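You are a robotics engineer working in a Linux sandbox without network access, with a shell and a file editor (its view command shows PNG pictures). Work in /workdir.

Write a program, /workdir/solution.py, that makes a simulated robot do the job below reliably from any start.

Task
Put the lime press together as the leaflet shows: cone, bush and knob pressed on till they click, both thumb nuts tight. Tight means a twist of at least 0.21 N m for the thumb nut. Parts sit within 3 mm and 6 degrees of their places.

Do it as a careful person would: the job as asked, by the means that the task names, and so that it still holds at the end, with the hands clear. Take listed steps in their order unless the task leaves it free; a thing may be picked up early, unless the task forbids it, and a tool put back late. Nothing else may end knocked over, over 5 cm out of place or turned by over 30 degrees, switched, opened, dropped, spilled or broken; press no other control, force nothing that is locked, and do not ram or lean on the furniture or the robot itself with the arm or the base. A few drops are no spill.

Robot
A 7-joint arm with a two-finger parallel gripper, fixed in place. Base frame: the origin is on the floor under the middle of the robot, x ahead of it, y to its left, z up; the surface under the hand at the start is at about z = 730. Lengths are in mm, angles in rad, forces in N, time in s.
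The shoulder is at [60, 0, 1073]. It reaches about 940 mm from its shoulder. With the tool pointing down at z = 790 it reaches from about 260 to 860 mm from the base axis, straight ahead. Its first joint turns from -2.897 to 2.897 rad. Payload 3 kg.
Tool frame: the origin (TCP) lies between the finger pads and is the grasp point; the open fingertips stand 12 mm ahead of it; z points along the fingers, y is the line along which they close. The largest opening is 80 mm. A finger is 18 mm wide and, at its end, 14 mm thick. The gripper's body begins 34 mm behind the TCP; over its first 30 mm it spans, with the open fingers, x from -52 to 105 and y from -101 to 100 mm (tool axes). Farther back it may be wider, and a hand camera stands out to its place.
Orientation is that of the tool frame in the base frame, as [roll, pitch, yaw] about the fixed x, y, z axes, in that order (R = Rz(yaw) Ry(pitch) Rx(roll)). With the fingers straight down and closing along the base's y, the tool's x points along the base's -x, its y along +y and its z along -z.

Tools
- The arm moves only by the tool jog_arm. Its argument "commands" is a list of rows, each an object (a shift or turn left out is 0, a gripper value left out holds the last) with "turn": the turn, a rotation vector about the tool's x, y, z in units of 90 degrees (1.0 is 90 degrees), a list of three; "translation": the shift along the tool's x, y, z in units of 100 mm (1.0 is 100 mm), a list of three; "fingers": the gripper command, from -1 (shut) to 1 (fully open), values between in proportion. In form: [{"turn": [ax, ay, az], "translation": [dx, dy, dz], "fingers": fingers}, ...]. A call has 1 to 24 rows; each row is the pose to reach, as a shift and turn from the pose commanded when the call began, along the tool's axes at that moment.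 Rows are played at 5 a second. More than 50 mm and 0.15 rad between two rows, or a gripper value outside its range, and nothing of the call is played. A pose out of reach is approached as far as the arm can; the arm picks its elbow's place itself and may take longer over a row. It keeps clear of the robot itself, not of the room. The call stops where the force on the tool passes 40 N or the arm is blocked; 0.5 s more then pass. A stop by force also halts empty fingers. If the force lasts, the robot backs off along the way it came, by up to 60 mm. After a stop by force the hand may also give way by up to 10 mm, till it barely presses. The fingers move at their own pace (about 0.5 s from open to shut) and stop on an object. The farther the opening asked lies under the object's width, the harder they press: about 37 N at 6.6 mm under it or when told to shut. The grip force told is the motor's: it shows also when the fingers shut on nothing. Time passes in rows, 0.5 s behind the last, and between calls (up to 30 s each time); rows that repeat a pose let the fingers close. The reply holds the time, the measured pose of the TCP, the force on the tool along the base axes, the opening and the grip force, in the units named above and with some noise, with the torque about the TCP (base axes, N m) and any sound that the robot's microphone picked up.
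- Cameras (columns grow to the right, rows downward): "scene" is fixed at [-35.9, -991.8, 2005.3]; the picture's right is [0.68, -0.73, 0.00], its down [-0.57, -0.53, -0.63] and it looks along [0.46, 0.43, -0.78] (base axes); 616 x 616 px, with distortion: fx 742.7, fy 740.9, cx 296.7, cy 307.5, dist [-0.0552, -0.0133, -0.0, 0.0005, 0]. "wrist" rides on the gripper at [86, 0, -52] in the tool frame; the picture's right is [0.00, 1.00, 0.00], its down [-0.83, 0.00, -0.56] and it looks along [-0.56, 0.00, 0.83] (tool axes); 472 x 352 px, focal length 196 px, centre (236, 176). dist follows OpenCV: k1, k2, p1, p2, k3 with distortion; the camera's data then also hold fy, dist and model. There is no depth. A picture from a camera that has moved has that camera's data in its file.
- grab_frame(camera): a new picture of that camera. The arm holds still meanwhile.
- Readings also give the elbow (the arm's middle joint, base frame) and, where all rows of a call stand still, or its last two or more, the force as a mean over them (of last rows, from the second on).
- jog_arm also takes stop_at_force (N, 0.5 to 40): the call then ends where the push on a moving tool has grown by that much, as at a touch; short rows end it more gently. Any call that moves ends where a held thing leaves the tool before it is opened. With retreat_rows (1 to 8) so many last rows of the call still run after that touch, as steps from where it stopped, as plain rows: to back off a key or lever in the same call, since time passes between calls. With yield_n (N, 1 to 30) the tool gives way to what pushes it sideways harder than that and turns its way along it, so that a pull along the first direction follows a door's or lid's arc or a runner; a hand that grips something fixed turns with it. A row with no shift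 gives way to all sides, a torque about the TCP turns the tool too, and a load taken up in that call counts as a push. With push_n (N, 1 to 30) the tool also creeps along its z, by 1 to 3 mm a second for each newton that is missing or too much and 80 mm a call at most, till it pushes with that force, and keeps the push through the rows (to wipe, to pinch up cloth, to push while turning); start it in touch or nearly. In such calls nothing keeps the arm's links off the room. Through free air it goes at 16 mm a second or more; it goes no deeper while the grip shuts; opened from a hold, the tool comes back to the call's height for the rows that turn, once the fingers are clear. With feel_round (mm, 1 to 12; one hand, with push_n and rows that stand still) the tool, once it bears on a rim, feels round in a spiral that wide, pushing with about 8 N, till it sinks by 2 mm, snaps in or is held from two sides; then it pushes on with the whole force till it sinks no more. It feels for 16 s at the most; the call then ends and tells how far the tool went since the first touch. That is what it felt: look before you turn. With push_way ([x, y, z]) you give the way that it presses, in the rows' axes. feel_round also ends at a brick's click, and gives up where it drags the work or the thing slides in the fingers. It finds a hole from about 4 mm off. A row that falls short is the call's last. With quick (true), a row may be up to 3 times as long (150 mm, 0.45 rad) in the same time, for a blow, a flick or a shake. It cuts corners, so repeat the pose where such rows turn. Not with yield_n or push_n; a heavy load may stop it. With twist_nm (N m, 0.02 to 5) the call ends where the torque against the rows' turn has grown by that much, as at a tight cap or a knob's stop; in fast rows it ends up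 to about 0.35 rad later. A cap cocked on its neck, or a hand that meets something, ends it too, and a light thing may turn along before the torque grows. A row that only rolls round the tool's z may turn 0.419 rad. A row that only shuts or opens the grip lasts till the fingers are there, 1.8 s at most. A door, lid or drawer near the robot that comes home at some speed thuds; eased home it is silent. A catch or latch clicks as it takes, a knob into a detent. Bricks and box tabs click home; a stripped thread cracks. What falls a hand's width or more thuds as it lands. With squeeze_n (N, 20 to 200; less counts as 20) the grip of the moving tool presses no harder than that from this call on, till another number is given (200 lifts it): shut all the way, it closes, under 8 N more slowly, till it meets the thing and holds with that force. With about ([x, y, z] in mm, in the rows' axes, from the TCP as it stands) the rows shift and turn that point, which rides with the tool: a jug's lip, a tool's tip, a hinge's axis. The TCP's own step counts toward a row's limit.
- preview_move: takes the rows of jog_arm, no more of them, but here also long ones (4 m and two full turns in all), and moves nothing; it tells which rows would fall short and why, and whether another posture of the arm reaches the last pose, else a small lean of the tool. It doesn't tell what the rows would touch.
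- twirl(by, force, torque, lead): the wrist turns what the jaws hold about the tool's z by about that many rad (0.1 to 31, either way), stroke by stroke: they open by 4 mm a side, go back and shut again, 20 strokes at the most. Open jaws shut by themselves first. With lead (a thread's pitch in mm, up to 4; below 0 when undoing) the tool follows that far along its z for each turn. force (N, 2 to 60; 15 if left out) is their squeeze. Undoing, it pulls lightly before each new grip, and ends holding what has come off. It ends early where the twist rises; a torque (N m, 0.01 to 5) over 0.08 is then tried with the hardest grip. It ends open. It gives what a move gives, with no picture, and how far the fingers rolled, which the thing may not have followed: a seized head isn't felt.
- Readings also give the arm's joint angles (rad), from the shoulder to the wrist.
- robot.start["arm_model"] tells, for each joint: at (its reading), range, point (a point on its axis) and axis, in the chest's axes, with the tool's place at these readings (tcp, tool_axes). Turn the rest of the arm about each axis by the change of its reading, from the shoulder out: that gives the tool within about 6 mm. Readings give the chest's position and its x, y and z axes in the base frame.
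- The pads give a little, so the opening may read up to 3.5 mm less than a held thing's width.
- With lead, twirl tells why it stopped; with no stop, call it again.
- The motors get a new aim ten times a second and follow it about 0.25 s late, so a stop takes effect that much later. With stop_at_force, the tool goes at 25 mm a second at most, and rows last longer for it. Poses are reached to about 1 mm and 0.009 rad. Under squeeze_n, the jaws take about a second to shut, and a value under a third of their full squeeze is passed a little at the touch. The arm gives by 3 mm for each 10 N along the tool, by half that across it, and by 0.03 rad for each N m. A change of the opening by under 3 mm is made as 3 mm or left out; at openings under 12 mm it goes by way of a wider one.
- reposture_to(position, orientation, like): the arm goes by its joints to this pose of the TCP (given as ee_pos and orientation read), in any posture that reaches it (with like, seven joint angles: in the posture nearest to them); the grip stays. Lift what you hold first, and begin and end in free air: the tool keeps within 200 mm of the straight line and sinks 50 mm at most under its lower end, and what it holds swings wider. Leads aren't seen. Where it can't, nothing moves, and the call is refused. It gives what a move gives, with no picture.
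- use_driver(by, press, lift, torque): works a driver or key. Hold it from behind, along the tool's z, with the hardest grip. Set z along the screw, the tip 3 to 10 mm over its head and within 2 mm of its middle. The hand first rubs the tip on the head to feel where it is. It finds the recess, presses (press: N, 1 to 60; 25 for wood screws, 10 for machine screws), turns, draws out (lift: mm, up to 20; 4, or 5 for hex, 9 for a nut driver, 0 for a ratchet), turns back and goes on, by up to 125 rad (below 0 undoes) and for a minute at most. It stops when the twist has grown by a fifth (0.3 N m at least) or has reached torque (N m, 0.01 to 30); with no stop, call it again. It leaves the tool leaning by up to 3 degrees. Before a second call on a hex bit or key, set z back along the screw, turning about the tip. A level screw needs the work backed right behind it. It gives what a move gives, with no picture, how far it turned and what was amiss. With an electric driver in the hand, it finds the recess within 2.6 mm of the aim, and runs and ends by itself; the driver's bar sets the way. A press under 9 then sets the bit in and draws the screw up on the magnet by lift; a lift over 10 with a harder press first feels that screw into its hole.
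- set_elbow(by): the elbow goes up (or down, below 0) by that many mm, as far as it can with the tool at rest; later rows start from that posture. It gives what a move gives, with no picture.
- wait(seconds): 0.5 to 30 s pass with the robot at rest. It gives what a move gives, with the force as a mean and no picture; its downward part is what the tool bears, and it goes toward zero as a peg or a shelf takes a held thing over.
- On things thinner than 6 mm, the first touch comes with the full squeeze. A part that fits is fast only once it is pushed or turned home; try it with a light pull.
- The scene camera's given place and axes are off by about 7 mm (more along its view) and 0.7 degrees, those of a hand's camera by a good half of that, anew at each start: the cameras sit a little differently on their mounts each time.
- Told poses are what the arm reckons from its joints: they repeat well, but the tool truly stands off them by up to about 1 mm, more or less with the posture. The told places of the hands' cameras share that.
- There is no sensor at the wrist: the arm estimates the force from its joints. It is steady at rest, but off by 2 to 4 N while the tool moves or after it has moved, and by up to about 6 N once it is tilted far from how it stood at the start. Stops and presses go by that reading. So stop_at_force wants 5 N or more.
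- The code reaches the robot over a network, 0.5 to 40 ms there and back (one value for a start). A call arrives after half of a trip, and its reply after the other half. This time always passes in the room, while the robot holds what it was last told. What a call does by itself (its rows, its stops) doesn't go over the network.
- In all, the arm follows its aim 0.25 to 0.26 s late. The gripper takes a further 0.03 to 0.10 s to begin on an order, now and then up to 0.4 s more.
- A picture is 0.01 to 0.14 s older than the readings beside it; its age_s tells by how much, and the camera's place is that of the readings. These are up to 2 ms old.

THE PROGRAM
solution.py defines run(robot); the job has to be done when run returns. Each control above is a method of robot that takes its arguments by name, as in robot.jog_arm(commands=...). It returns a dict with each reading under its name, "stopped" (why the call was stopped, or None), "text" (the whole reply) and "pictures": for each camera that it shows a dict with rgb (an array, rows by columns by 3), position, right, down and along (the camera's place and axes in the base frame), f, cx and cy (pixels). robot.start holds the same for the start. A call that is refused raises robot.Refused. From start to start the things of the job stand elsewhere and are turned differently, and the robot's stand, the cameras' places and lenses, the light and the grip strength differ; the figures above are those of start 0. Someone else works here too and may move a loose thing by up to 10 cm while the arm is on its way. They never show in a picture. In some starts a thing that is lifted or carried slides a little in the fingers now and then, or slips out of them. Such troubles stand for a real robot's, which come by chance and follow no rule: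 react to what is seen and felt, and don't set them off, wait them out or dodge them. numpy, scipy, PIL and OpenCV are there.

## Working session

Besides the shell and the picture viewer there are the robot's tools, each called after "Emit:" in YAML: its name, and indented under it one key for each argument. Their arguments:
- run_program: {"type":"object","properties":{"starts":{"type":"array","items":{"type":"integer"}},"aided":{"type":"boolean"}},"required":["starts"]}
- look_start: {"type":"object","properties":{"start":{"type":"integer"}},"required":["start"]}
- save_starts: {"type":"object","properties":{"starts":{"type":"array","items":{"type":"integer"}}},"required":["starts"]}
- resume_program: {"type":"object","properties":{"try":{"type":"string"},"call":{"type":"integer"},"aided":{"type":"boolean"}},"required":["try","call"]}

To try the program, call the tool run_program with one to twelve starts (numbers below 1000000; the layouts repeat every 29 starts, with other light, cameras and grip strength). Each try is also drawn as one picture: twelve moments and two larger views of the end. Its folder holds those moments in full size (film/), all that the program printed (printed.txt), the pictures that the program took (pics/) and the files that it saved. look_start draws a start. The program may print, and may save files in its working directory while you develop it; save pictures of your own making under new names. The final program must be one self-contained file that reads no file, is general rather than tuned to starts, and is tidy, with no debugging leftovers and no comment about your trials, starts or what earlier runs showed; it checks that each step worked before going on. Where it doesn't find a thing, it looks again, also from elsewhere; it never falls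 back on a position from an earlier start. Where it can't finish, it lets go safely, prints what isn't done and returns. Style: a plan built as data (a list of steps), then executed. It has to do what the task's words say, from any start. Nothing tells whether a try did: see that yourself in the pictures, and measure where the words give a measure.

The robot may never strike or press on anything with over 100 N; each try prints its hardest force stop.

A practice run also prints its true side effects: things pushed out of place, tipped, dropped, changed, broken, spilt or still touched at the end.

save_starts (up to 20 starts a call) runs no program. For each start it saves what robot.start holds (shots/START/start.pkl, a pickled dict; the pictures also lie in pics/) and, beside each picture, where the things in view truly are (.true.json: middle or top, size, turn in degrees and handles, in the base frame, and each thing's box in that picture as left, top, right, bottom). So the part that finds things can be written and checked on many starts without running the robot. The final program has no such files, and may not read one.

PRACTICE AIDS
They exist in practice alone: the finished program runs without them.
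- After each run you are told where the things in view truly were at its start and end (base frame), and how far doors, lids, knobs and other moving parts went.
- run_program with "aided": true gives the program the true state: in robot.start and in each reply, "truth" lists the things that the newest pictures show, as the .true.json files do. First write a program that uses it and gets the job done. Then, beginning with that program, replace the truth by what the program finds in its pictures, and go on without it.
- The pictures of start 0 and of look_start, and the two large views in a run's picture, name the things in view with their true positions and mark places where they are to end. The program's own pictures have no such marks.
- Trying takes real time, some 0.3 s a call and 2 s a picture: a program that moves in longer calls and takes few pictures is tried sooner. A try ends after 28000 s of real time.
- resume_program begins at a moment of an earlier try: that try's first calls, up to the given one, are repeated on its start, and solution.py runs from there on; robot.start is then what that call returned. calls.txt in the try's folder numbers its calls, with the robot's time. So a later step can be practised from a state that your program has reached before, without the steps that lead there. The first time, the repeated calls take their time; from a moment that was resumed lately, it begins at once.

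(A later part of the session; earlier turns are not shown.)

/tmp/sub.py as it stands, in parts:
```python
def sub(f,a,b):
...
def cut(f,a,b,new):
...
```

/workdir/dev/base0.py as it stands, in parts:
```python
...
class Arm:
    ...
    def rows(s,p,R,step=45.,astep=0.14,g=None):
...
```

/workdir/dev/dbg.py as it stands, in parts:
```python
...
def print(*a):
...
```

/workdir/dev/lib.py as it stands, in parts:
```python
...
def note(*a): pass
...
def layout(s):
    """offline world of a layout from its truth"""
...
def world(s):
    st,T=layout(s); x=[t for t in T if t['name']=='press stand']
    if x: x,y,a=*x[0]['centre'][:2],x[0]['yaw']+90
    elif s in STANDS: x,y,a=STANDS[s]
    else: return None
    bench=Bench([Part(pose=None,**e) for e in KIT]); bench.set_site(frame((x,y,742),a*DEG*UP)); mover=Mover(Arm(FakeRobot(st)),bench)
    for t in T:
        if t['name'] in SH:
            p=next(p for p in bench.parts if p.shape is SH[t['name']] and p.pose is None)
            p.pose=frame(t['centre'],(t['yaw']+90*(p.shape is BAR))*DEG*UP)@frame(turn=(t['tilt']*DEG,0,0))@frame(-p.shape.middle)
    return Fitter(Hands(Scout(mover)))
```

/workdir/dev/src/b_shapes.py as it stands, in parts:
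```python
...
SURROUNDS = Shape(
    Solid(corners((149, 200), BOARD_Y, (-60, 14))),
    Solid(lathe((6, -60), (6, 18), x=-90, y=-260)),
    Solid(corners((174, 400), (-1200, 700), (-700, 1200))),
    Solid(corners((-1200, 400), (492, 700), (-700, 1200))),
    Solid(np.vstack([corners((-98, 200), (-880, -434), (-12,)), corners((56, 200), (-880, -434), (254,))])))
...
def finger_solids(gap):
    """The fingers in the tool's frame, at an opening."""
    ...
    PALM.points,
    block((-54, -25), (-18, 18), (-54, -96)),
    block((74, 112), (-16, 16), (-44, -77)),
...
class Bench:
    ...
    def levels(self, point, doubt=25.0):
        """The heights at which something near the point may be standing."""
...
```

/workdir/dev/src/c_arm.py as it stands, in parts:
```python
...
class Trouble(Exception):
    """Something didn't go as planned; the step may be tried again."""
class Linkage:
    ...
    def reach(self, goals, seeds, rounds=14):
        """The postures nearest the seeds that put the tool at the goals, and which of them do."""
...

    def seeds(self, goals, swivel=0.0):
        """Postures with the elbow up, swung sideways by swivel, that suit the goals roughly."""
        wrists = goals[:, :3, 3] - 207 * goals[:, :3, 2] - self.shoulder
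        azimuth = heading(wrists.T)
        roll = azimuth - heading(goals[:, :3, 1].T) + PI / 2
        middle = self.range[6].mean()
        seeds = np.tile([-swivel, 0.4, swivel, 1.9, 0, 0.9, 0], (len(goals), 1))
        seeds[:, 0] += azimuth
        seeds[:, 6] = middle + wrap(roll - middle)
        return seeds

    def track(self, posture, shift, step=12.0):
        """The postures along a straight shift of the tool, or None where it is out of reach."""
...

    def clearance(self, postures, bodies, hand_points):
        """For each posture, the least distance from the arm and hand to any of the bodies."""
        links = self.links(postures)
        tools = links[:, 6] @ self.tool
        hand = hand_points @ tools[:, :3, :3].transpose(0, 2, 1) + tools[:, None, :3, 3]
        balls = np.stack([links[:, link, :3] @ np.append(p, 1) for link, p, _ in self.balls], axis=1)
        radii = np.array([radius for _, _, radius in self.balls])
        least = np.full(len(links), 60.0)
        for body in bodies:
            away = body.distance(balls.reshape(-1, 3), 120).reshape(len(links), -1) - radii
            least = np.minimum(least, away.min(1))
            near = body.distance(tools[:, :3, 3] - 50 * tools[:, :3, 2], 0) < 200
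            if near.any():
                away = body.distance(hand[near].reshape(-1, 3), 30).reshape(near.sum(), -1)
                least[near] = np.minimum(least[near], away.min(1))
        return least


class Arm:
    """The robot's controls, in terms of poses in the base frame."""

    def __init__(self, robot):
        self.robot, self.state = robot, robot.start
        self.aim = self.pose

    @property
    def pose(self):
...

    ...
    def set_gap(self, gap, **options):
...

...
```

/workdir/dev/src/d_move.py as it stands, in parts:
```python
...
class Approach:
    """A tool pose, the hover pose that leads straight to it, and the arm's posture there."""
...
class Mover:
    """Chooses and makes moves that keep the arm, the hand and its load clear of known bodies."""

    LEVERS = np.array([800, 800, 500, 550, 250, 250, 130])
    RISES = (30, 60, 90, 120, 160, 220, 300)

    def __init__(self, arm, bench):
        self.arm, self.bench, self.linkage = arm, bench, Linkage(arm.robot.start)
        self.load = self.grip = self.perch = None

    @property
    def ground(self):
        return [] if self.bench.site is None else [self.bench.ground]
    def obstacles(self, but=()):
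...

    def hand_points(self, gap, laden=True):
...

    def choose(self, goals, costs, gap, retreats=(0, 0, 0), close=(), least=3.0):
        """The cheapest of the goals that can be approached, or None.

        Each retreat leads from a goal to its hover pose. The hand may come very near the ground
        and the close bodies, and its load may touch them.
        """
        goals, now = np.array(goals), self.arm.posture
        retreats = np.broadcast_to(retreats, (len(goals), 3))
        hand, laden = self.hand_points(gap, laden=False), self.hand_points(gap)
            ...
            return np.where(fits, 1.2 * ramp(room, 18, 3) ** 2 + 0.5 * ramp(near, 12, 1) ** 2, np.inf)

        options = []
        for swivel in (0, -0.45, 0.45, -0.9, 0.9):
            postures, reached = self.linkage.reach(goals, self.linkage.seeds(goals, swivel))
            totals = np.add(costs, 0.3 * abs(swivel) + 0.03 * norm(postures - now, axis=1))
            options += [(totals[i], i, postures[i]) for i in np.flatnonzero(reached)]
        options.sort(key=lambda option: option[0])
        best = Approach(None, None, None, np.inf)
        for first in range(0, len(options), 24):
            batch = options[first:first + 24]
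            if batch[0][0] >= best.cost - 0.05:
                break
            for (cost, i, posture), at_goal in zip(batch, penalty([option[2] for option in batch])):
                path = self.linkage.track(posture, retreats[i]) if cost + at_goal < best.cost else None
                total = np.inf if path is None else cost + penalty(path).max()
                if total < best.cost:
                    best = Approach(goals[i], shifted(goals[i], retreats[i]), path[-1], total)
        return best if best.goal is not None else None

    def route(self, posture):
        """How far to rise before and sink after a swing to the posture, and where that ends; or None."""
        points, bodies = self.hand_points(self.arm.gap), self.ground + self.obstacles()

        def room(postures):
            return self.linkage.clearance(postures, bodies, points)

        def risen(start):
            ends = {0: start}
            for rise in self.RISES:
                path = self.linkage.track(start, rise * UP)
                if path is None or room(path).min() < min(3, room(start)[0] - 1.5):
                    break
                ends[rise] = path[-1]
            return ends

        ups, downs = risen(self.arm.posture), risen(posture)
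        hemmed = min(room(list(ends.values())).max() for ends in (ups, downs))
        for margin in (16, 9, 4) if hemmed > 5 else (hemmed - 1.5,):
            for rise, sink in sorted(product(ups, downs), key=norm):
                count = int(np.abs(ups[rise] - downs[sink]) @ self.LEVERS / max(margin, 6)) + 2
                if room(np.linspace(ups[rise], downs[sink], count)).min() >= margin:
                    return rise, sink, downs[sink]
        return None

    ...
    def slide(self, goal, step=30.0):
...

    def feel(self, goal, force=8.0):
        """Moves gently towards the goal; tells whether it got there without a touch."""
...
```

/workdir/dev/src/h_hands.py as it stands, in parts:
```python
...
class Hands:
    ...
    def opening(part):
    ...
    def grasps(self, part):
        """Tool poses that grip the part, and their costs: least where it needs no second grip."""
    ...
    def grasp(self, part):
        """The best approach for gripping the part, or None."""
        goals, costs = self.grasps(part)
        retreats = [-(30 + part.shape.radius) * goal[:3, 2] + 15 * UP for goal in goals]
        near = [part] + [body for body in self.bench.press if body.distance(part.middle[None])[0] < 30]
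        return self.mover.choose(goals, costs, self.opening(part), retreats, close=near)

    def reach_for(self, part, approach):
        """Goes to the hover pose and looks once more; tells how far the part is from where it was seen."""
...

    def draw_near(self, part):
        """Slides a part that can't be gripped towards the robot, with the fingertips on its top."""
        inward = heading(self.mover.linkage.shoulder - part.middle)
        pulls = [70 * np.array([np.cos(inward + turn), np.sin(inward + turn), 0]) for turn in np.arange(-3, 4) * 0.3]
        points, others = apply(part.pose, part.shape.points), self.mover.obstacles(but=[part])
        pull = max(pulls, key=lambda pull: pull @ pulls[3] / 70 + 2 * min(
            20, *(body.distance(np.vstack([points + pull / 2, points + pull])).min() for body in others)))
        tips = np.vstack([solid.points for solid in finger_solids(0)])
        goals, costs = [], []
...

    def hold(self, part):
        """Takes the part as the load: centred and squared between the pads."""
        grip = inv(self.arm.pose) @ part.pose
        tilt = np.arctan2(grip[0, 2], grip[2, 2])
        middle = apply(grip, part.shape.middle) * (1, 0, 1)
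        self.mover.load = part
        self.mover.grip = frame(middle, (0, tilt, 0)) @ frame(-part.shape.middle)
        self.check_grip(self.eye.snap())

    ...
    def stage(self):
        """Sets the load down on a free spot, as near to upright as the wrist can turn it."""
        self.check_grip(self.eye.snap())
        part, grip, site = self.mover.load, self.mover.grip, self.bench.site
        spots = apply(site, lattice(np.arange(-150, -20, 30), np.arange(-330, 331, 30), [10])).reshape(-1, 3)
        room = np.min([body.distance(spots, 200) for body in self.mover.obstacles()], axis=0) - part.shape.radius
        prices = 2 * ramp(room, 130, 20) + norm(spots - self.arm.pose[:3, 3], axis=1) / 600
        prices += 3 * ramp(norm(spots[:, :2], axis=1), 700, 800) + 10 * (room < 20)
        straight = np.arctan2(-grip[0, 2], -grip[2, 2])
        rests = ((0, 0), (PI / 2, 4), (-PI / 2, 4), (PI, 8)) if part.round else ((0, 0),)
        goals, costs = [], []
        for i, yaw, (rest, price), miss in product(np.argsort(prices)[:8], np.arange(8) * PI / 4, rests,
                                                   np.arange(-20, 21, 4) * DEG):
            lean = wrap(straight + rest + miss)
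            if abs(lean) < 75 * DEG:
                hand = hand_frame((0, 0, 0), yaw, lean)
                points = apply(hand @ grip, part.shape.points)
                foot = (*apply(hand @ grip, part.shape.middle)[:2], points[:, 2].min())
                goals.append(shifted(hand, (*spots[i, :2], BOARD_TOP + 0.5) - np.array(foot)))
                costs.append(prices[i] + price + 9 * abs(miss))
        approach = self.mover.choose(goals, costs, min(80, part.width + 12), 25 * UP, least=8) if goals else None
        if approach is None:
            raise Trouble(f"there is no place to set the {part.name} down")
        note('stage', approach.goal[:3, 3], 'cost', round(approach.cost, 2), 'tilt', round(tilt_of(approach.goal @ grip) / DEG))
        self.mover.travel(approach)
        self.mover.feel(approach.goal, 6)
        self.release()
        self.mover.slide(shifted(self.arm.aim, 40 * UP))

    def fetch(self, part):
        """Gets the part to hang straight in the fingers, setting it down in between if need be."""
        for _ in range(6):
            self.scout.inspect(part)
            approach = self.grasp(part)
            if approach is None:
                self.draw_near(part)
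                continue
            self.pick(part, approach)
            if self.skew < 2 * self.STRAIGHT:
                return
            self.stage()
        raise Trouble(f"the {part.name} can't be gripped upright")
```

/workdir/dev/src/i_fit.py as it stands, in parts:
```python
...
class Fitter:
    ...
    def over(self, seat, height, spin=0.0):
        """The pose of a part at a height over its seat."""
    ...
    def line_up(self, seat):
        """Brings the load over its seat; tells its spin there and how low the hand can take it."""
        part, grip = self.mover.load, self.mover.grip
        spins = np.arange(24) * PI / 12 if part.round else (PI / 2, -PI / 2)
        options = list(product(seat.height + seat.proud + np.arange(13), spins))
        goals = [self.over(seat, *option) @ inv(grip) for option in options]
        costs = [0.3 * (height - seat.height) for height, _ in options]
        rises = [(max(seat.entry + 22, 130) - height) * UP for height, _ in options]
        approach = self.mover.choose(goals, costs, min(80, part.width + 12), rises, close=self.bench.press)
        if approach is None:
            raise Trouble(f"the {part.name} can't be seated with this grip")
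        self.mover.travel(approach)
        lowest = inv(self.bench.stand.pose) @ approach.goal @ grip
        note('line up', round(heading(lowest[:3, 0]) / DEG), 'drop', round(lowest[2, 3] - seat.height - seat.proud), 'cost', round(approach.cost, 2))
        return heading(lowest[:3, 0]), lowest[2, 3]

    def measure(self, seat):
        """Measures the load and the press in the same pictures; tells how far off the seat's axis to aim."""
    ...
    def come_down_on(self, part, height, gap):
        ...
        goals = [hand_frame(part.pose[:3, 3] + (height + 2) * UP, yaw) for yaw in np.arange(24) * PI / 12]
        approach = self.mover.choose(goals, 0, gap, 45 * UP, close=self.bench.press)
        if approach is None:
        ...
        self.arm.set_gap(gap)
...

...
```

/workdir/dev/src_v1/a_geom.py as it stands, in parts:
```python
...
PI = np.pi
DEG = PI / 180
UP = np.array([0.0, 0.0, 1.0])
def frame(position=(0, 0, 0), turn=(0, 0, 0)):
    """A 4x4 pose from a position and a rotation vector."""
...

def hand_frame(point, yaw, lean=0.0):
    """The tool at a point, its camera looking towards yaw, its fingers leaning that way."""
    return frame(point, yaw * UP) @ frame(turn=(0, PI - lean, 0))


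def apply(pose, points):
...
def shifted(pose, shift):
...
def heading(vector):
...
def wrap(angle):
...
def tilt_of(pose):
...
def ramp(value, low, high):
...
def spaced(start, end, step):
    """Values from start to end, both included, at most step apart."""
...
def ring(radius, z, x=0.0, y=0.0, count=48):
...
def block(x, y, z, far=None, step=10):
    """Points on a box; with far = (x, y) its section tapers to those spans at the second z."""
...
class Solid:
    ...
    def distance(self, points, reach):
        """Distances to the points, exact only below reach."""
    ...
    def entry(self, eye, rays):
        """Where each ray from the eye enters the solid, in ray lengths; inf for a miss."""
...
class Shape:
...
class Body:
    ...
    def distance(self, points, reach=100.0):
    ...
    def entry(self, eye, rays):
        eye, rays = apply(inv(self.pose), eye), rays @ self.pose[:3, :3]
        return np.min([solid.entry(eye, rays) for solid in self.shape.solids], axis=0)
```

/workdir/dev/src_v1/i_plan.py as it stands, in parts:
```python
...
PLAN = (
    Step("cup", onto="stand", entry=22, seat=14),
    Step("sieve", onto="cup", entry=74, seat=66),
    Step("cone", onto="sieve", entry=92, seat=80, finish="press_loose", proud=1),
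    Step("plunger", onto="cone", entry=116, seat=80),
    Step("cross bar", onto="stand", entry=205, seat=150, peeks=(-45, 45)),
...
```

```bash
cd /workdir; cat > /tmp/t14.py <<'E'
exec(open('/workdir/dev/lib.py').read())
for s,name,xy in ((2,'thumb nut',(128,-122)),(3,'cross bar',(70,-169)),(5,'cross bar',(119,-122)),(6,'cross bar',(24,-329)),(23,'cup',(109,377)),(26,'thumb nut',(134,-176)),(12,'thumb nut',(121,-133))):
    f=world(s); site=f.bench.site
    p=min([p for p in f.bench.parts if p.name==name],key=lambda p:norm(apply(inv(site),p.middle)[:2]-xy))
    sh=f.mover.linkage.shoulder
    print(s,name,'dist',round(norm((p.middle-sh)[:2])),'shoulder in site',apply(inv(site),sh).round(),'yaw in site',round(heading((inv(site)@p.pose)[:3,0])/DEG), 'radial dir in site', round(heading(inv(site)[:3,:3]@(p.middle-sh))/DEG))
    print('   others',[(q.name,tuple(apply(inv(site),q.middle)[:2].round())) for q in f.bench.parts if q.pose is not None and q is not p and norm(q.middle-p.middle)<200])
E
python3 /tmp/t14.py; python3 mont.py v/a.png 0.8 3 $(for s in 2 3 5 6 23 26; do ls shots/$s/pics/*scene.png; done)
```

```text
2 thumb nut dist 803 shoulder in site [-672.  -50.  331.] yaw in site 80 radial dir in site -5
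   others [('plunger', (np.float64(94.0), np.float64(42.0))), ('thumb nut', (np.float64(-43.0), np.float64(-183.0)))]
3 cross bar dist 793 shoulder in site [-690.   57.  331.] yaw in site 123 radial dir in site -17
   others [('thumb nut', (np.float64(69.0), np.float64(-358.0)))]
5 cross bar dist 813 shoulder in site [-690.  -42.  331.] yaw in site -8 radial dir in site -6
   others [('thumb nut', (np.float64(14.0), np.float64(-180.0)))]
6 cross bar dist 749 shoulder in site [-622.   50.  331.] yaw in site -3 radial dir in site -30
   others [('bush', (np.float64(-85.0), np.float64(-189.0))), ('thumb nut', (np.float64(-155.0), np.float64(-270.0))), ('thumb nut', (np.float64(8.0), np.float64(-207.0)))]
23 cup dist 880 shoulder in site [-689.    8.  331.] yaw in site -173 radial dir in site 25
   others [('plunger', (np.float64(9.0), np.float64(316.0)))]
26 thumb nut dist 776 shoulder in site [-622.   -0.  331.] yaw in site 52 radial dir in site -13
   others [('cross bar', (np.float64(20.0), np.float64(-286.0)))]
12 thumb nut dist 778 shoulder in site [-622.  100.  331.] yaw in site 179 radial dir in site -17
   others []
```

View /workdir/v/a.png

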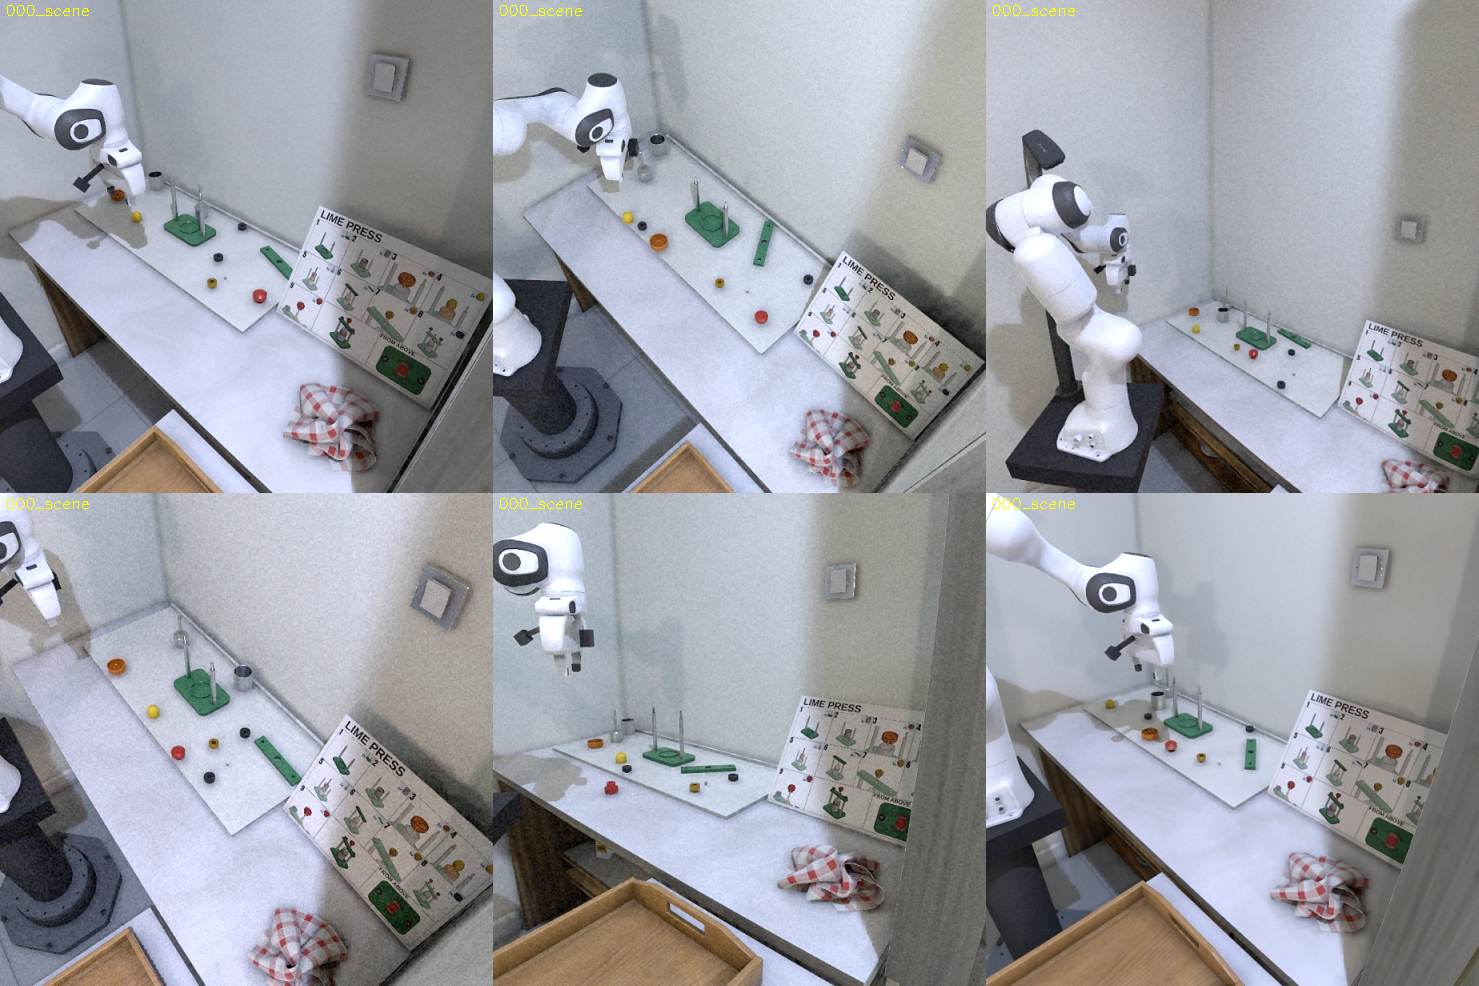

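```bash
cd /workdir; cat > /tmp/t15.py <<'E'
exec(open('/workdir/dev/lib.py').read())
for s in (2,3,5,6,23,26,0,13):
    st,T=layout(s)
    for t in T:
        if t['name'] in('cross bar','press stand'): print(s,{k:v for k,v in t.items() if k!='box'})
E
python3 /tmp/t15.py
```

```text
2 {'name': 'cross bar', 'centre': [799.0, -281.0, 748.0], 'size': [170.0, 32.0, 12.0], 'yaw': 72.0, 'tilt': 0, 'foot_top_z': [742.0, 754.0]}
2 {'name': 'press stand', 'centre': [732.0, 50.0, 829.0], 'size': [170.0, 110.0, 175.0], 'yaw': -90.0, 'tilt': 0, 'foot_top_z': [742.0, 917.0]}
3 {'name': 'cross bar', 'centre': [757.0, 377.0, 748.0], 'size': [170.0, 32.0, 12.0], 'yaw': 78.0, 'tilt': 0, 'foot_top_z': [742.0, 754.0]}
3 {'name': 'press stand', 'centre': [588.0, 447.0, 829.0], 'size': [170.0, 110.0, 175.0], 'yaw': -45.0, 'tilt': 0, 'foot_top_z': [742.0, 917.0]}
5 {'name': 'cross bar', 'centre': [688.0, 516.0, 748.0], 'size': [170.0, 32.0, 12.0], 'yaw': -53.0, 'tilt': 0, 'foot_top_z': [742.0, 754.0]}
6 {'name': 'cross bar', 'centre': [706.0, -379.0, 748.0], 'size': [170.0, 32.0, 12.0], 'yaw': -93.0, 'tilt': 0, 'foot_top_z': [742.0, 754.0]}
23 {'name': 'cross bar', 'centre': [684.0, 352.0, 748.0], 'size': [170.0, 32.0, 12.0], 'yaw': -177.0, 'tilt': 0, 'foot_top_z': [742.0, 754.0]}
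26 {'name': 'cross bar', 'centre': [702.0, -286.0, 748.0], 'size': [170.0, 32.0, 12.0], 'yaw': 41.0, 'tilt': 0, 'foot_top_z': [742.0, 754.0]}
26 {'name': 'press stand', 'centre': [682.0, 0.0, 829.0], 'size': [170.0, 110.0, 175.0], 'yaw': -90.0, 'tilt': 0, 'foot_top_z': [742.0, 917.0]}
0 {'name': 'cross bar', 'centre': [723.0, -309.0, 748.0], 'size': [170.0, 32.0, 12.0], 'yaw': 86.0, 'tilt': 0, 'foot_top_z': [742.0, 754.0]}
13 {'name': 'cross bar', 'centre': [723.0, -197.0, 748.0], 'size': [170.0, 32.0, 12.0], 'yaw': -32.0, 'tilt': 0, 'foot_top_z': [742.0, 754.0]}
13 {'name': 'press stand', 'centre': [682.0, 0.0, 829.0], 'size': [170.0, 110.0, 175.0], 'yaw': -90.0, 'tilt': 0, 'foot_top_z': [742.0, 917.0]}
```

```bash
cd /workdir; sed -i "s/(t\['yaw'\]+90\*(p.shape is BAR))\*DEG/t['yaw']*DEG/" dev/lib.py; grep -n "p.pose=frame" dev/lib.py
cat > /tmp/t16.py <<'E'
exec(open('/workdir/dev/lib.py').read())
import os
for s in (8,11,16,18,22):
    st,T=layout(s); print(s,[(t['name'],t['centre'][:2]) for t in T][:3], st['pictures']['scene']['position'])
for s in range(29):
    f=world(s)
    if f is None: continue
    for p in f.bench.parts[:4]:
        seat=next(x for a,x in PLAN if x.part==p.name); p.seat=seat; p.pose=f.over(seat,seat.height)
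    p=f.bench.parts[4]
    if p.pose is None: continue
    a=f.hands.grasp(p)
    print(s,apply(inv(f.bench.site),p.middle).round()[:2],round(norm((p.middle-f.mover.linkage.shoulder)[:2])),round(heading((inv(f.bench.site)@p.pose)[:3,0])/DEG),'NONE' if a is None else f'c{a.cost:.1f} l{(PI-tilt_of(a.goal))/DEG:.0f}')
E
OMP_NUM_THREADS=1 python3 /tmp/t16.py; grep -h "press stand" runs/02[0-3]_start8/* 2>/dev/null | head -3; ls runs/020_start8
```

```text
91:            p.pose=frame(t['centre'],t['yaw']*DEG*UP)@frame(turn=(t['tilt']*DEG,0,0))@frame(-p.shape.middle)
8 [('steel juice cup', [657.0, 520.0]), ('pip sieve', [366.0, 556.0]), ('cross bar', [849.0, 243.0])] [ 642.3 -922.4 1769.1]
11 [('steel juice cup', [790.0, 152.0]), ('pip sieve', [562.0, 312.0]), ('plunger', [761.0, 304.0])] [ 222.9 -495.  1456.3]
16 [('steel juice cup', [514.0, 660.0]), ('plunger', [329.0, 790.0]), ('cross bar', [743.0, 415.0])] [ 645.3 -755.2 1945.8]
18 [('steel juice cup', [363.0, 668.0]), ('pip sieve', [325.0, 480.0]), ('plunger', [288.0, 767.0])] [ 568.4 -336.4 1747.6]
22 [('steel juice cup', [761.0, 116.0]), ('pip sieve', [553.0, 34.0]), ('plunger', [769.0, 286.0])] [ -136.  -1007.9  1230.1]
0 [  41. -209.] 731 86 c0.9 l0
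1 [  34. -202.] 769 -71 c0.6 l0
2 [  67. -331.] 791 72 NONE
3 [  70. -169.] 793 33 c3.2 l28
4 [  24. -212.] 763 113 c0.3 l0
5 [ 119. -122.] 813 -98 NONE
6 [  24. -329.] 749 -93 c0.1 l0
7 [  70. -240.] 750 -90 NONE
9 [  26. -117.] 701 -179 NONE
10 [  -7. -315.] 715 -176 c0.3 l0
12 [   3. -346.] 768 154 NONE
13 [  41. -197.] 691 -32 c0.4 l0
14 [  17. -325.] 781 133 c0.2 l0
15 [  92. -261.] 760 61 NONE
17 [  32. -194.] 698 -87 c0.4 l0
19 [ -21. -242.] 668 60 c0.1 l0
20 [  70. -240.] 863 -90 NONE
21 [  21. -399.] 732 -173 NONE
23 [   1. -185.] 716 138 c0.2 l0
24 [ -25. -152.] 630 180 c3.0 l28
25 [  36. -326.] 802 -156 NONE
26 [  20. -286.] 703 41 c0.1 l0
27 [  47. -256.] 794 -5 c0.1 l0
28 [  44. -231.] 739 -45 c0.1 l0
calls.txt
film
film.png
notes.txt
pics
printed.txt
rec.pkl
solution.py
```

```bash
cd /workdir; cat > /tmp/t14.py <<'E'
exec(open('/workdir/dev/lib.py').read())
def prep(s,name,xy):
    f=world(s); site=f.bench.site
    p=min([p for p in f.bench.parts if p.name==name and p.pose is not None],key=lambda p:norm(apply(inv(site),p.middle)[:2]-xy))
    for q in f.bench.parts:
        if q.name==name: break
        seat=next(x for a,x in PLAN if x.part==q.name); q.seat=seat; q.pose=f.over(seat,seat.height,PI/2)
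    return f,p
def why(f,p,top=4):
    goals,costs=f.hands.grasps(p); goals=np.array(goals); lk=f.mover.linkage; rows=[]
    hand=f.mover.hand_points(f.hands.opening(p)); site=f.bench.site
    bodies={'ground':f.bench.ground,'stand':f.bench.stand,**{n:Body(Shape(so),site) for n,so in zip(('lip','peg','back','left','leaf'),SURROUNDS.solids)},**{q.name+str(i):q for i,q in enumerate(f.bench.parts) if q.pose is not None}}
    for sw in (0,-.45,.45,-.9,.9):
        post,ok=lk.reach(goals,lk.seeds(goals,sw)); idx=np.flatnonzero(ok)
        if not len(idx): continue
        cl=np.array([lk.clearance(post[idx],[b],hand) for b in bodies.values()])
        for k,i in enumerate(idx):
            o=np.argsort(cl[:,k])[:3]; g=inv(site)@goals[i]
            rows.append((cl[:,k].min(),sw,round(heading(g[:3,1])/DEG-90),round(np.arcsin(-g[2,0])/DEG),round(g[2,3]),[(list(bodies)[j],round(cl[j,k],1)) for j in o]))
    rows.sort(key=lambda r:-r[0]); print(len(rows),'reachable')
    for r in rows[:top]: print('    ',r[1:])
if __name__=='__main__':
  for s,name,xy in ((2,'thumb nut',(128,-122)),(23,'cup',(109,377)),(26,'thumb nut',(134,-176)),*[(s,'cross bar',(0,0)) for s in (2,7,9,12,15,21,24,25)]):
    f,p=prep(s,name,xy); print(s,name,end=' '); why(f,p,3)
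E
OMP_NUM_THREADS=1 python3 /tmp/t14.py
```

```text
2 thumb nut 2743 reachable
     (-0.45, -135, -63, 20, [('back', np.float64(-7.2)), ('lip', np.float64(-7.2)), ('ground', np.float64(-3.8))])
     (0, -135, -63, 20, [('back', np.float64(-7.2)), ('lip', np.float64(-7.2)), ('ground', np.float64(-3.8))])
     (-0.9, -135, -63, 20, [('back', np.float64(-7.2)), ('lip', np.float64(-7.2)), ('ground', np.float64(-3.8))])
23 cup 608 reachable
     (-0.9, 0, 35, 47, [('cup0', np.float64(7.2)), ('plunger3', np.float64(7.2)), ('left', np.float64(11.5))])
     (0, 0, 35, 50, [('cup0', np.float64(7.2)), ('plunger3', np.float64(7.5)), ('left', np.float64(11.5))])
     (0.45, 0, 35, 50, [('cup0', np.float64(7.2)), ('plunger3', np.float64(7.5)), ('left', np.float64(11.5))])
26 thumb nut 4578 reachable
     (-0.9, 15, 14, 21, [('back', np.float64(-2.7)), ('lip', np.float64(-2.5)), ('cross bar4', np.float64(-0.7))])
     (-0.45, 15, 14, 21, [('cross bar4', np.float64(-3.0)), ('back', np.float64(-2.7)), ('lip', np.float64(-2.5))])
     (0.9, -180, -49, 16, [('stand', np.float64(-3.4)), ('ground', np.float64(1.0)), ('back', np.float64(2.7))])
2 cross bar 318 reachable
     (-0.45, -108, -7, 20, [('back', np.float64(3.0)), ('ground', np.float64(7.2)), ('cross bar4', np.float64(8.0))])
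     (-0.9, -108, -7, 20, [('back', np.float64(3.0)), ('ground', np.float64(7.2)), ('cross bar4', np.float64(8.0))])
     (0, -108, -7, 17, [('back', np.float64(3.0)), ('ground', np.float64(4.2)), ('cross bar4', np.float64(8.0))])
7 cross bar 545 reachable
     (-0.45, -90, -21, 17, [('back', np.float64(1.0)), ('ground', np.float64(2.8)), ('cross bar4', np.float64(8.0))])
     (0.45, -90, 7, 20, [('back', np.float64(1.0)), ('stand', np.float64(5.6)), ('ground', np.float64(7.2))])
     (0, -90, 0, 13, [('back', np.float64(1.0)), ('ground', np.float64(1.2)), ('cross bar4', np.float64(8.0))])
9 cross bar 312 reachable
     (-0.9, 1, -21, 17, [('stand', np.float64(-5.9)), ('cup0', np.float64(-4.5)), ('plunger3', np.float64(-2.8))])
     (-0.9, 1, -21, 20, [('stand', np.float64(-6.0)), ('cup0', np.float64(-4.5)), ('sieve1', np.float64(-2.5))])
     (-0.45, 1, -21, 20, [('plunger3', np.float64(-6.1)), ('stand', np.float64(-6.0)), ('cup0', np.float64(-4.5))])
12 cross bar 328 reachable
     (0.9, -206, -42, 18, [('leaf', np.float64(2.8)), ('ground', np.float64(3.0)), ('cross bar4', np.float64(8.0))])
     (0.45, -206, -42, 18, [('leaf', np.float64(2.8)), ('ground', np.float64(3.0)), ('cross bar4', np.float64(8.0))])
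     (0.45, -206, -35, 18, [('leaf', np.float64(0.5)), ('ground', np.float64(3.3)), ('cross bar4', np.float64(8.0))])
15 cross bar 552 reachable
     (0.45, -119, -35, 18, [('leaf', np.float64(-5.9)), ('back', np.float64(-2.8)), ('ground', np.float64(3.3))])
     (0.45, -119, -35, 15, [('leaf', np.float64(-5.9)), ('back', np.float64(-2.8)), ('ground', np.float64(0.3))])
     (0.45, -119, -35, 13, [('leaf', np.float64(-5.9)), ('back', np.float64(-2.8)), ('ground', np.float64(-1.7))])
21 cross bar 279 reachable
     (-0.9, -173, -70, 9, [('leaf', np.float64(-53.4)), ('ground', np.float64(-22.9)), ('cross bar4', np.float64(-5.4))])
     (-0.45, -173, -70, 9, [('leaf', np.float64(-53.4)), ('ground', np.float64(-22.9)), ('cross bar4', np.float64(-5.4))])
     (-0.9, -173, -70, 11, [('leaf', np.float64(-53.8)), ('ground', np.float64(-20.9)), ('cross bar4', np.float64(-5.8))])
24 cross bar 392 reachable
     (-0.45, 0, 14, 20, [('ground', np.float64(6.4)), ('stand', np.float64(7.3)), ('cross bar4', np.float64(8.0))])
     (-0.9, 0, 14, 20, [('ground', np.float64(6.4)), ('stand', np.float64(7.3)), ('cross bar4', np.float64(8.0))])
     (0, 0, 14, 20, [('ground', np.float64(6.4)), ('stand', np.float64(7.3)), ('cross bar4', np.float64(8.0))])
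25 cross bar 271 reachable
     (0.9, 24, 7, 13, [('leaf', np.float64(-6.8)), ('ground', np.float64(0.2)), ('cross bar4', np.float64(8.0))])
     (-0.45, 24, 7, 17, [('leaf', np.float64(-6.8)), ('ground', np.float64(4.2)), ('cross bar4', np.float64(8.0))])
     (0.45, 24, 7, 20, [('leaf', np.float64(-6.8)), ('ground', np.float64(7.2)), ('cross bar4', np.float64(8.0))])
```

```bash
cd /workdir; python3 - <<'E'
exec(open('dev/sub.py').read())
sub('b_shapes.py','block((-54, -25), (-18, 18), (-54, -96))','block((-52, -25), (-18, 18), (-54, -96))')
sub('a_geom.py','''def hand_frame(point, yaw, lean=0.0):
    """The tool at a point, its camera looking towards yaw, its fingers leaning that way."""
    return frame(point, yaw * UP) @ frame(turn=(0, PI - lean, 0))
''','''def hand_frame(point, yaw, lean=0.0, roll=0.0):
    """The tool at a point, its camera looking towards yaw, its fingers leaning that way and to the side."""
    return frame(point, yaw * UP) @ frame(turn=(0, PI - lean, 0)) @ frame(turn=(roll, 0, 0))
''')
sub('a_geom.py','''        return np.min([solid.entry(eye, rays) for solid in self.shape.solids], axis=0)
''','''        return np.min([solid.entry(eye, rays) for solid in self.shape.solids], axis=0)


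def clearance(poses, bodies, points):
    """For each pose, the least distance from points given in its frame to any of the bodies."""
    placed = points @ poses[:, :3, :3].transpose(0, 2, 1) + poses[:, None, :3, 3]
    least, size = np.full(len(poses), 60.0), norm(points, axis=1).max()
    for body in bodies:
        near = body.distance(poses[:, :3, 3], 0) < size + 30
        if near.any():
            away = body.distance(placed[near].reshape(-1, 3), 30).reshape(near.sum(), -1)
            least[near] = np.minimum(least[near], away.min(1))
    return least
''')
cut('c_arm.py','    def clearance(self, postures','class Arm:','''    def clearance(self, postures, bodies, hand_points):
        """For each posture, the least distance from the arm and hand to any of the bodies."""
        links = self.links(postures)
        least = clearance(links[:, 6] @ self.tool, bodies, hand_points)
        balls = np.stack([links[:, link, :3] @ np.append(p, 1) for link, p, _ in self.balls], axis=1)
        radii = np.array([radius for _, _, radius in self.balls])
        for body in bodies:
            away = body.distance(balls.reshape(-1, 3), 120).reshape(len(links), -1) - radii
            least = np.minimum(least, away.min(1))
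        return least


''')
sub('c_arm.py','''        seeds = np.tile([-swivel, 0.4, swivel, 1.9, 0, 0.9, 0], (len(goals), 1))
        seeds[:, 0] += azimuth
        seeds[:, 6] = middle + wrap(roll - middle)
        return seeds
''','''        return np.transpose(np.broadcast_arrays(
            azimuth - swivel, 0.4, swivel, 1.9, 0, 0.9, middle + wrap(roll - middle)))
''')
sub('c_arm.py','def seeds(self, goals, swivel=0.0):','def seeds(self, goals, swivel):')
cut('d_move.py','    def choose(self','    def route(self','''    def choose(self, goals, costs, gap, rises=0.0, close=(), least=3.0, onward=None):
        """The cheapest of the goals that can be approached from a rise above it, or None.

        The hand may come very near the ground and the close bodies, and its load may touch them.
        It must also be free to make the onward shift from the goal.
        """
        goals = np.array(goals)
        costs, rises = (np.broadcast_to(values, len(goals)) for values in (costs, rises))
        hand, laden = self.hand_points(gap, laden=False), self.hand_points(gap)
        checks = (self.obstacles(but=close), laden), (close, hand), (self.ground, hand)

        def penalty(measure, batch):
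            room, near, above = (measure(batch, *check) for check in checks)
            fits = (room >= least) & (np.minimum(near, above) >= 0.8)
            return np.where(fits, 1.2 * ramp(room, 18, 3) ** 2 + 0.5 * ramp(near, 12, 1) ** 2, np.inf)

        best = Approach(None, None, None, np.inf)
        for batch in np.array_split(np.argsort(costs), len(goals) // 32 + 1):
            if costs[batch[0]] > best.cost - 0.05:
                break
            batch = batch[costs[batch] + penalty(clearance, goals[batch]) < best.cost]
            for cost, i, posture in self.postures_for(goals, batch, costs, penalty):
                if cost[1] > best.cost - 0.05:
                    break
                shifts = [rises[i] * UP] + ([] if onward is None else [onward])
                paths = [self.linkage.track(posture, shift) for shift in shifts]
                if all(path is not None for path in paths):
                    total = cost[0] + penalty(self.linkage.clearance, np.vstack(paths)).max()
                    if total < best.cost:
                        best = Approach(goals[i], shifted(goals[i], shifts[0]), paths[0][-1], total)
        return best if best.goal is not None else None

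''')
cut('d_move.py','        best = Approach(None, None, None, np.inf)','    def route(self','''        best = Approach(None, None, None, np.inf)
        for batch in np.array_split(np.argsort(costs), len(goals) // 32 + 1):
            if costs[batch[0]] > best.cost - 0.05:
                break
            batch = batch[costs[batch] + penalty(clearance, goals[batch]) < best.cost]
            if not len(batch):
                continue
            batch, swivels = (grid.ravel() for grid in np.meshgrid(batch, self.SWIVELS))
            postures, reached = self.linkage.reach(goals[batch], self.linkage.seeds(goals[batch], swivels))
            efforts = costs[batch] + 0.3 * np.abs(swivels) + 0.03 * norm(postures - self.arm.posture, axis=1)
            bounds = np.where(reached, efforts + penalty(self.linkage.clearance, postures), np.inf)
            for i in np.argsort(bounds):
                if bounds[i] >= best.cost - 0.05:
                    break
                goal, rise = goals[batch[i]], rises[batch[i]] * UP
                paths = [self.linkage.track(postures[i], shift) for shift in (rise, onward)]
                if all(path is not None for path in paths):
                    total = efforts[i] + penalty(self.linkage.clearance, np.vstack(paths)).max()
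                    if total < best.cost:
                        best = Approach(goal, shifted(goal, rise), paths[0][-1], total)
        return best if best.goal is not None else None

''')
sub('d_move.py','least=3.0, onward=None):','least=3.0, onward=(0, 0, 0)):')
sub('d_move.py','    RISES = (30,','    SWIVELS = (0, -0.45, 0.45, -0.9, 0.9)\n    RISES = (30,')
sub('i_fit.py','rises = [(max(seat.entry + 22, 130) - height) * UP for height, _ in options]','rises = [max(seat.entry + 22, 130) - height for height, _ in options]')
sub('i_fit.py','self.mover.choose(goals, 0, gap, 45 * UP, close','self.mover.choose(goals, 0, gap, 45, close')
sub('h_hands.py','min(80, part.width + 12), 25 * UP, least=8)','min(80, part.width + 12), 25, least=8)')
sub('h_hands.py','''        retreats = [-(30 + part.shape.radius) * goal[:3, 2] + 15 * UP for goal in goals]
''','''        top = apply(part.pose, part.shape.points)[:, 2].max()
        rises = [top + 50 - goal[2, 3] for goal in goals]
''')
sub('h_hands.py','self.opening(part), retreats, close=near)','self.opening(part), rises, close=near)')
cut('h_hands.py','    def draw_near(self','    def hold(self','''    def crowding(self, part, spots):
        """How hard it would be to grip the part at each of the spots."""
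        room = np.min([body.distance(spots, 200) for body in self.mover.obstacles(but=[part])], axis=0)
        far = norm((spots - self.mover.linkage.shoulder)[:, :2], axis=1)
        return 2 * ramp(room, 160, 30) + 3 * ramp(far, 660, 860)

    def pulls(self, part):
        """Shifts that take the part along the bench past everything else, the most useful first."""
        pulls = np.vstack([ring(length, 0, count=16) for length in (40, 70, 100)])
        points, others = apply(part.pose, part.shape.points), self.mover.obstacles(but=[part])
        level = self.bench.levels(part.middle)
        pulls = np.array([pull for pull in pulls if self.bench.levels(part.middle + pull) == level and clearance(
            np.array([frame(shift) for shift in spaced(0.2 * pull, pull, 10)]), others, points).min() > 4])
        return pulls[np.argsort(self.crowding(part, part.middle + pulls.reshape(-1, 3)))]

    def draw_out(self, part):
        """Slides a part that can't be gripped to a better place, with the fingertips on its top."""
        tips = np.vstack([solid.points for solid in finger_solids(0)])
        goals, costs = [], []
        for yaw, lean, roll in product(np.arange(24) * PI / 12, (0, 10, 20, 28, -15, -30, -45), (0, 12, -12, 22, -22)):
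            hand = hand_frame((0, 0, 0), yaw, lean * DEG, roll * DEG)
            edge = apply(hand, tips)
            edge = edge[edge[:, 2] < edge[:, 2].min() + 0.1].mean(0)
            for along in (0,) if part.round else (-25, 25, -48, 48):
                spot = part.middle + along * part.pose[:3, 0] + 100 * UP
                spot[2] -= min(part.entry(spot, -UP[None])[0], 100)
                goals.append(shifted(hand, spot + 2 * UP - edge))
                costs.append(abs(along) / 60 + abs(lean) / 40 + abs(roll) / 20)
        for pull in self.pulls(part)[:12:2]:
            approach = self.mover.choose(goals, costs, 0, 50, close=[part], onward=pull)
            if approach:
                break
        else:
            raise Trouble(f"the {part.name} can't be reached")
        self.arm.set_gap(0)
        goal = shifted(approach.goal, self.reach_for(part, approach))
        self.mover.slide(shifted(goal, 12 * UP))
        if self.mover.feel(shifted(goal, -8 * UP), 6):
            raise Trouble(f"the fingertips missed the {part.name}")
        note('draw', pull, self.arm.pose[:3, 3] - goal[:3, 3], self.arm.state['contact_force'])
        self.mover.slide(shifted(self.arm.aim, -1.5 * UP))
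        note('pressing', self.arm.state['contact_force'])
        self.mover.slide(shifted(self.arm.aim, pull), step=6)
        note('drawn', self.arm.state['contact_force'])
        part.pose = shifted(part.pose, pull)
        self.mover.slide(shifted(self.arm.aim, 40 * UP))

''')
sub('h_hands.py','self.draw_near(part)','self.draw_out(part)')
E
cat > /tmp/t13.py <<'E'
exec(open('/workdir/dev/lib.py').read())
class Stop(Exception): pass
for s in map(int,sys.argv[1:]) if sys.argv[1:] else range(29):
    f=world(s)
    if f is None: continue
    out=f'{s}:'; t0=time.time(); site=f.bench.site
    for act,seat in PLAN:
        if act!='place': continue
        loose=[p for p in f.bench.parts if p.name==seat.part and not p.seat and p.pose is not None]
        if not loose: continue
        p=min(loose,key=lambda p:norm(p.middle-f.over(seat,0)[:3,3]))
        for k in range(4):
            a=f.hands.grasp(p)
            if a is None or a.cost>0.8 or k: out+=f'  {p.name} {apply(inv(site),p.middle).round()[:2]} t{tilt_of(p.pose)/DEG:.0f} '+('NONE' if a is None else f'c{a.cost:.1f} l{(PI-tilt_of(a.goal))/DEG:.0f}')
            if a: break
            ch=f.mover.choose; got=[]
            def spy(*a,**k):
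                r=ch(*a,**k)
                if r: got.append((r,k['onward'])); raise Stop
            f.mover.choose=spy
            try: f.hands.draw_out(p)
            except Stop: out+=f' DRAW c{got[0][0].cost:.1f} ->'; p.pose=shifted(p.pose,got[0][1])
            except Trouble: out+=' NODRAW'; break
            finally: f.mover.choose=ch
        p.seat=seat; p.pose=f.over(seat,seat.height,PI/2)
    print(out,f'[{time.time()-t0:.0f}s]',flush=True)
E
export OMP_NUM_THREADS=1 OPENBLAS_NUM_THREADS=1; (python3 /tmp/t13.py $(seq 0 13) > /tmp/o1.txt 2>&1 &  python3 /tmp/t13.py $(seq 14 28) > /tmp/o2.txt 2>&1; wait); cat /tmp/o1.txt /tmp/o2.txt
```

```text
0:  cross bar [  41. -209.] t0 c0.9 l0  bush [-254.  -71.] t180 c15.5 l21  thumb nut [   0. -406.] t0 c3.3 l28 [4s]
1:  thumb nut [  46. -363.] t0 c2.6 l21 [3s]
2:  cup [112. 330.] t0 c2.4 l28  cross bar [  67. -331.] t0 NONE DRAW c0.9 ->  cross bar [   2. -304.] t0 c0.1 l0  thumb nut [ 128. -122.] t0 NONE NODRAW [15s]
3:  cup [ 86. 387.] t0 c2.6 l28  cross bar [  70. -169.] t0 c3.2 l28  thumb nut [  69. -358.] t0 c2.9 l42 [3s]
4:  plunger [ 74. 357.] t0 c2.1 l7  thumb nut [  25. -340.] t0 c2.6 l14 [3s]
5:  plunger [112. 302.] t0 c2.3 l28  cross bar [ 119. -122.] t0 NONE DRAW c2.3 ->  cross bar [  82. -137.] t0 NONE DRAW c1.5 ->  cross bar [  44. -229.] t0 c0.1 l0 [11s]
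6:  cup [120. -48.] t0 c3.0 l7 [4s]
7:  cross bar [  70. -240.] t0 NONE DRAW c1.2 ->  cross bar [  43. -175.] t0 c2.1 l0  bush [-218.  -39.] t90 c4.3 l21 [4s]
9:  cup [121.   0.] t0 c2.9 l7  plunger [123. 321.] t0 c2.3 l14  cross bar [  26. -117.] t0 NONE DRAW c1.5 ->  cross bar [ -23. -166.] t0 c3.2 l14  bush [-250. -101.] t180 c15.5 l21  thumb nut [  67. -376.] t0 c3.7 l42 [8s]
10:  bush [ -65. -409.] t0 c2.6 l28 [3s]
12:  cross bar [   3. -346.] t0 c5.1 l49  thumb nut [ 121. -133.] t0 NONE DRAW c2.8 ->  thumb nut [  29. -171.] t0 c1.4 l0 [9s]
13: [3s]
14:  plunger [103. 176.] t0 c2.1 l7  thumb nut [  59. -119.] t0 c2.8 l21 [5s]
15:  cross bar [  92. -261.] t0 NONE DRAW c0.9 ->  cross bar [  -0. -299.] t0 c0.1 l0  thumb nut [-211.  153.] t48 c1.2 l48 [3s]
17:  plunger [124. 108.] t0 c2.2 l21 [3s]
19:  cup [ 75. 386.] t0 c1.3 l0  thumb nut [-212.   13.] t44 c3.8 l0  thumb nut [ 124. -312.] t0 c2.7 l14  knob [ -59. -408.] t0 c2.7 l49 [3s]
20:  cup [ 66. 378.] t0 c2.4 l28  cross bar [  70. -240.] t0 NONE DRAW c2.3 ->  cross bar [  43. -175.] t0 NONE DRAW c1.7 ->  cross bar [  72. -204.] t0 NONE DRAW c1.8 ->  cross bar [  43. -175.] t0 NONE DRAW c1.7 -> [31s]
21:  cross bar [  21. -399.] t0 NONE DRAW c1.6 ->  cross bar [ -28. -350.] t0 NONE DRAW c0.9 ->  cross bar [ -68. -350.] t0 c4.3 l49 [5s]
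23:  cup [109. 377.] t0 c4.4 l35  knob [-282.  -81.] t180 c13.9 l56 [4s]
24:  cup [116. 175.] t0 c1.2 l0  cross bar [ -25. -152.] t0 c3.0 l28 [2s]
25:  cross bar [  36. -326.] t0 NONE DRAW c0.9 ->  cross bar [   9. -261.] t0 c0.1 l0  bush [-219. -126.] t90 c4.2 l21  thumb nut [ 117. -145.] t0 c4.2 l56  thumb nut [-212.  -41.] t36 c2.4 l7 [6s]
26:  plunger [122. 281.] t0 c2.2 l14  thumb nut [ 134. -176.] t0 NONE DRAW c2.5 ->  thumb nut [  34. -176.] t0 c0.6 l0 [8s]
27: [2s]
28:  plunger [122. 334.] t0 c2.3 l28  thumb nut [  43. -118.] t0 c2.7 l28  knob [ -56. -400.] t0 c2.5 l28 [4s]
```

```bash
cd /workdir; cat > /tmp/t17.py <<'E'
__name__='x'
exec(open('/tmp/t14.py').read())
f,p=prep(2,'thumb nut',(128,-122))
R=inv(f.bench.site)[:3,:3]
print((f.hands.pulls(p)@R.T).round()[:,:2].tolist())
ch=f.mover.choose; G=[]
def spy(goals,costs,*a,**k): G.append((goals,costs)); raise KeyError
f.mover.choose=spy
try: f.hands.draw_out(p)
except KeyError: pass
f.hands.grasps=lambda p:G[0]; f.hands.opening=lambda p:0
why(f,p,8)
for pull in f.hands.pulls(p):
    a=ch(*G[0],0,50,close=[p],onward=pull); print((R@pull).round(), a and a.cost)
    if a: break
E
OMP_NUM_THREADS=1 python3 /tmp/t17.py
```

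```text
[[-92.0, -38.0], [-71.0, -71.0], [-100.0, 0.0], [-65.0, -27.0], [-49.0, -49.0], [-70.0, 0.0], [-40.0, 0.0], [-65.0, 27.0], [-37.0, -15.0], [-37.0, 15.0], [-38.0, -92.0], [-49.0, 49.0], [-28.0, 28.0], [-27.0, 65.0], [-38.0, 92.0], [-28.0, -28.0], [-27.0, -65.0], [-15.0, 37.0], [-15.0, -37.0], [0.0, 70.0], [0.0, 100.0], [0.0, 40.0], [-0.0, -40.0], [-0.0, -70.0], [-0.0, -100.0]]
1566 reachable
     (0, 8, 20, 37, [('thumb nut7', np.float64(2.0)), ('stand', np.float64(5.6)), ('back', np.float64(9.1))])
     (-0.45, 8, 20, 37, [('thumb nut7', np.float64(2.0)), ('stand', np.float64(8.8)), ('back', np.float64(9.1))])
     (-0.9, 8, 20, 37, [('thumb nut7', np.float64(2.0)), ('back', np.float64(9.1)), ('cross bar4', np.float64(10.3))])
     (-0.9, 19, 20, 35, [('thumb nut7', np.float64(2.0)), ('stand', np.float64(2.5)), ('back', np.float64(4.4))])
     (0.45, 8, 20, 37, [('thumb nut7', np.float64(2.0)), ('stand', np.float64(2.2)), ('cross bar4', np.float64(8.1))])
     (-0.45, 26, 28, 37, [('back', np.float64(0.9)), ('thumb nut7', np.float64(2.0)), ('lip', np.float64(12.9))])
     (-0.9, 26, 28, 37, [('back', np.float64(0.9)), ('thumb nut7', np.float64(2.0)), ('lip', np.float64(12.9))])
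     (0.45, 26, 28, 37, [('back', np.float64(0.9)), ('thumb nut7', np.float64(2.0)), ('lip', np.float64(12.9))])
[-92. -38.   0.] None
[-71. -71.   0.] 2.6661869753418577
```

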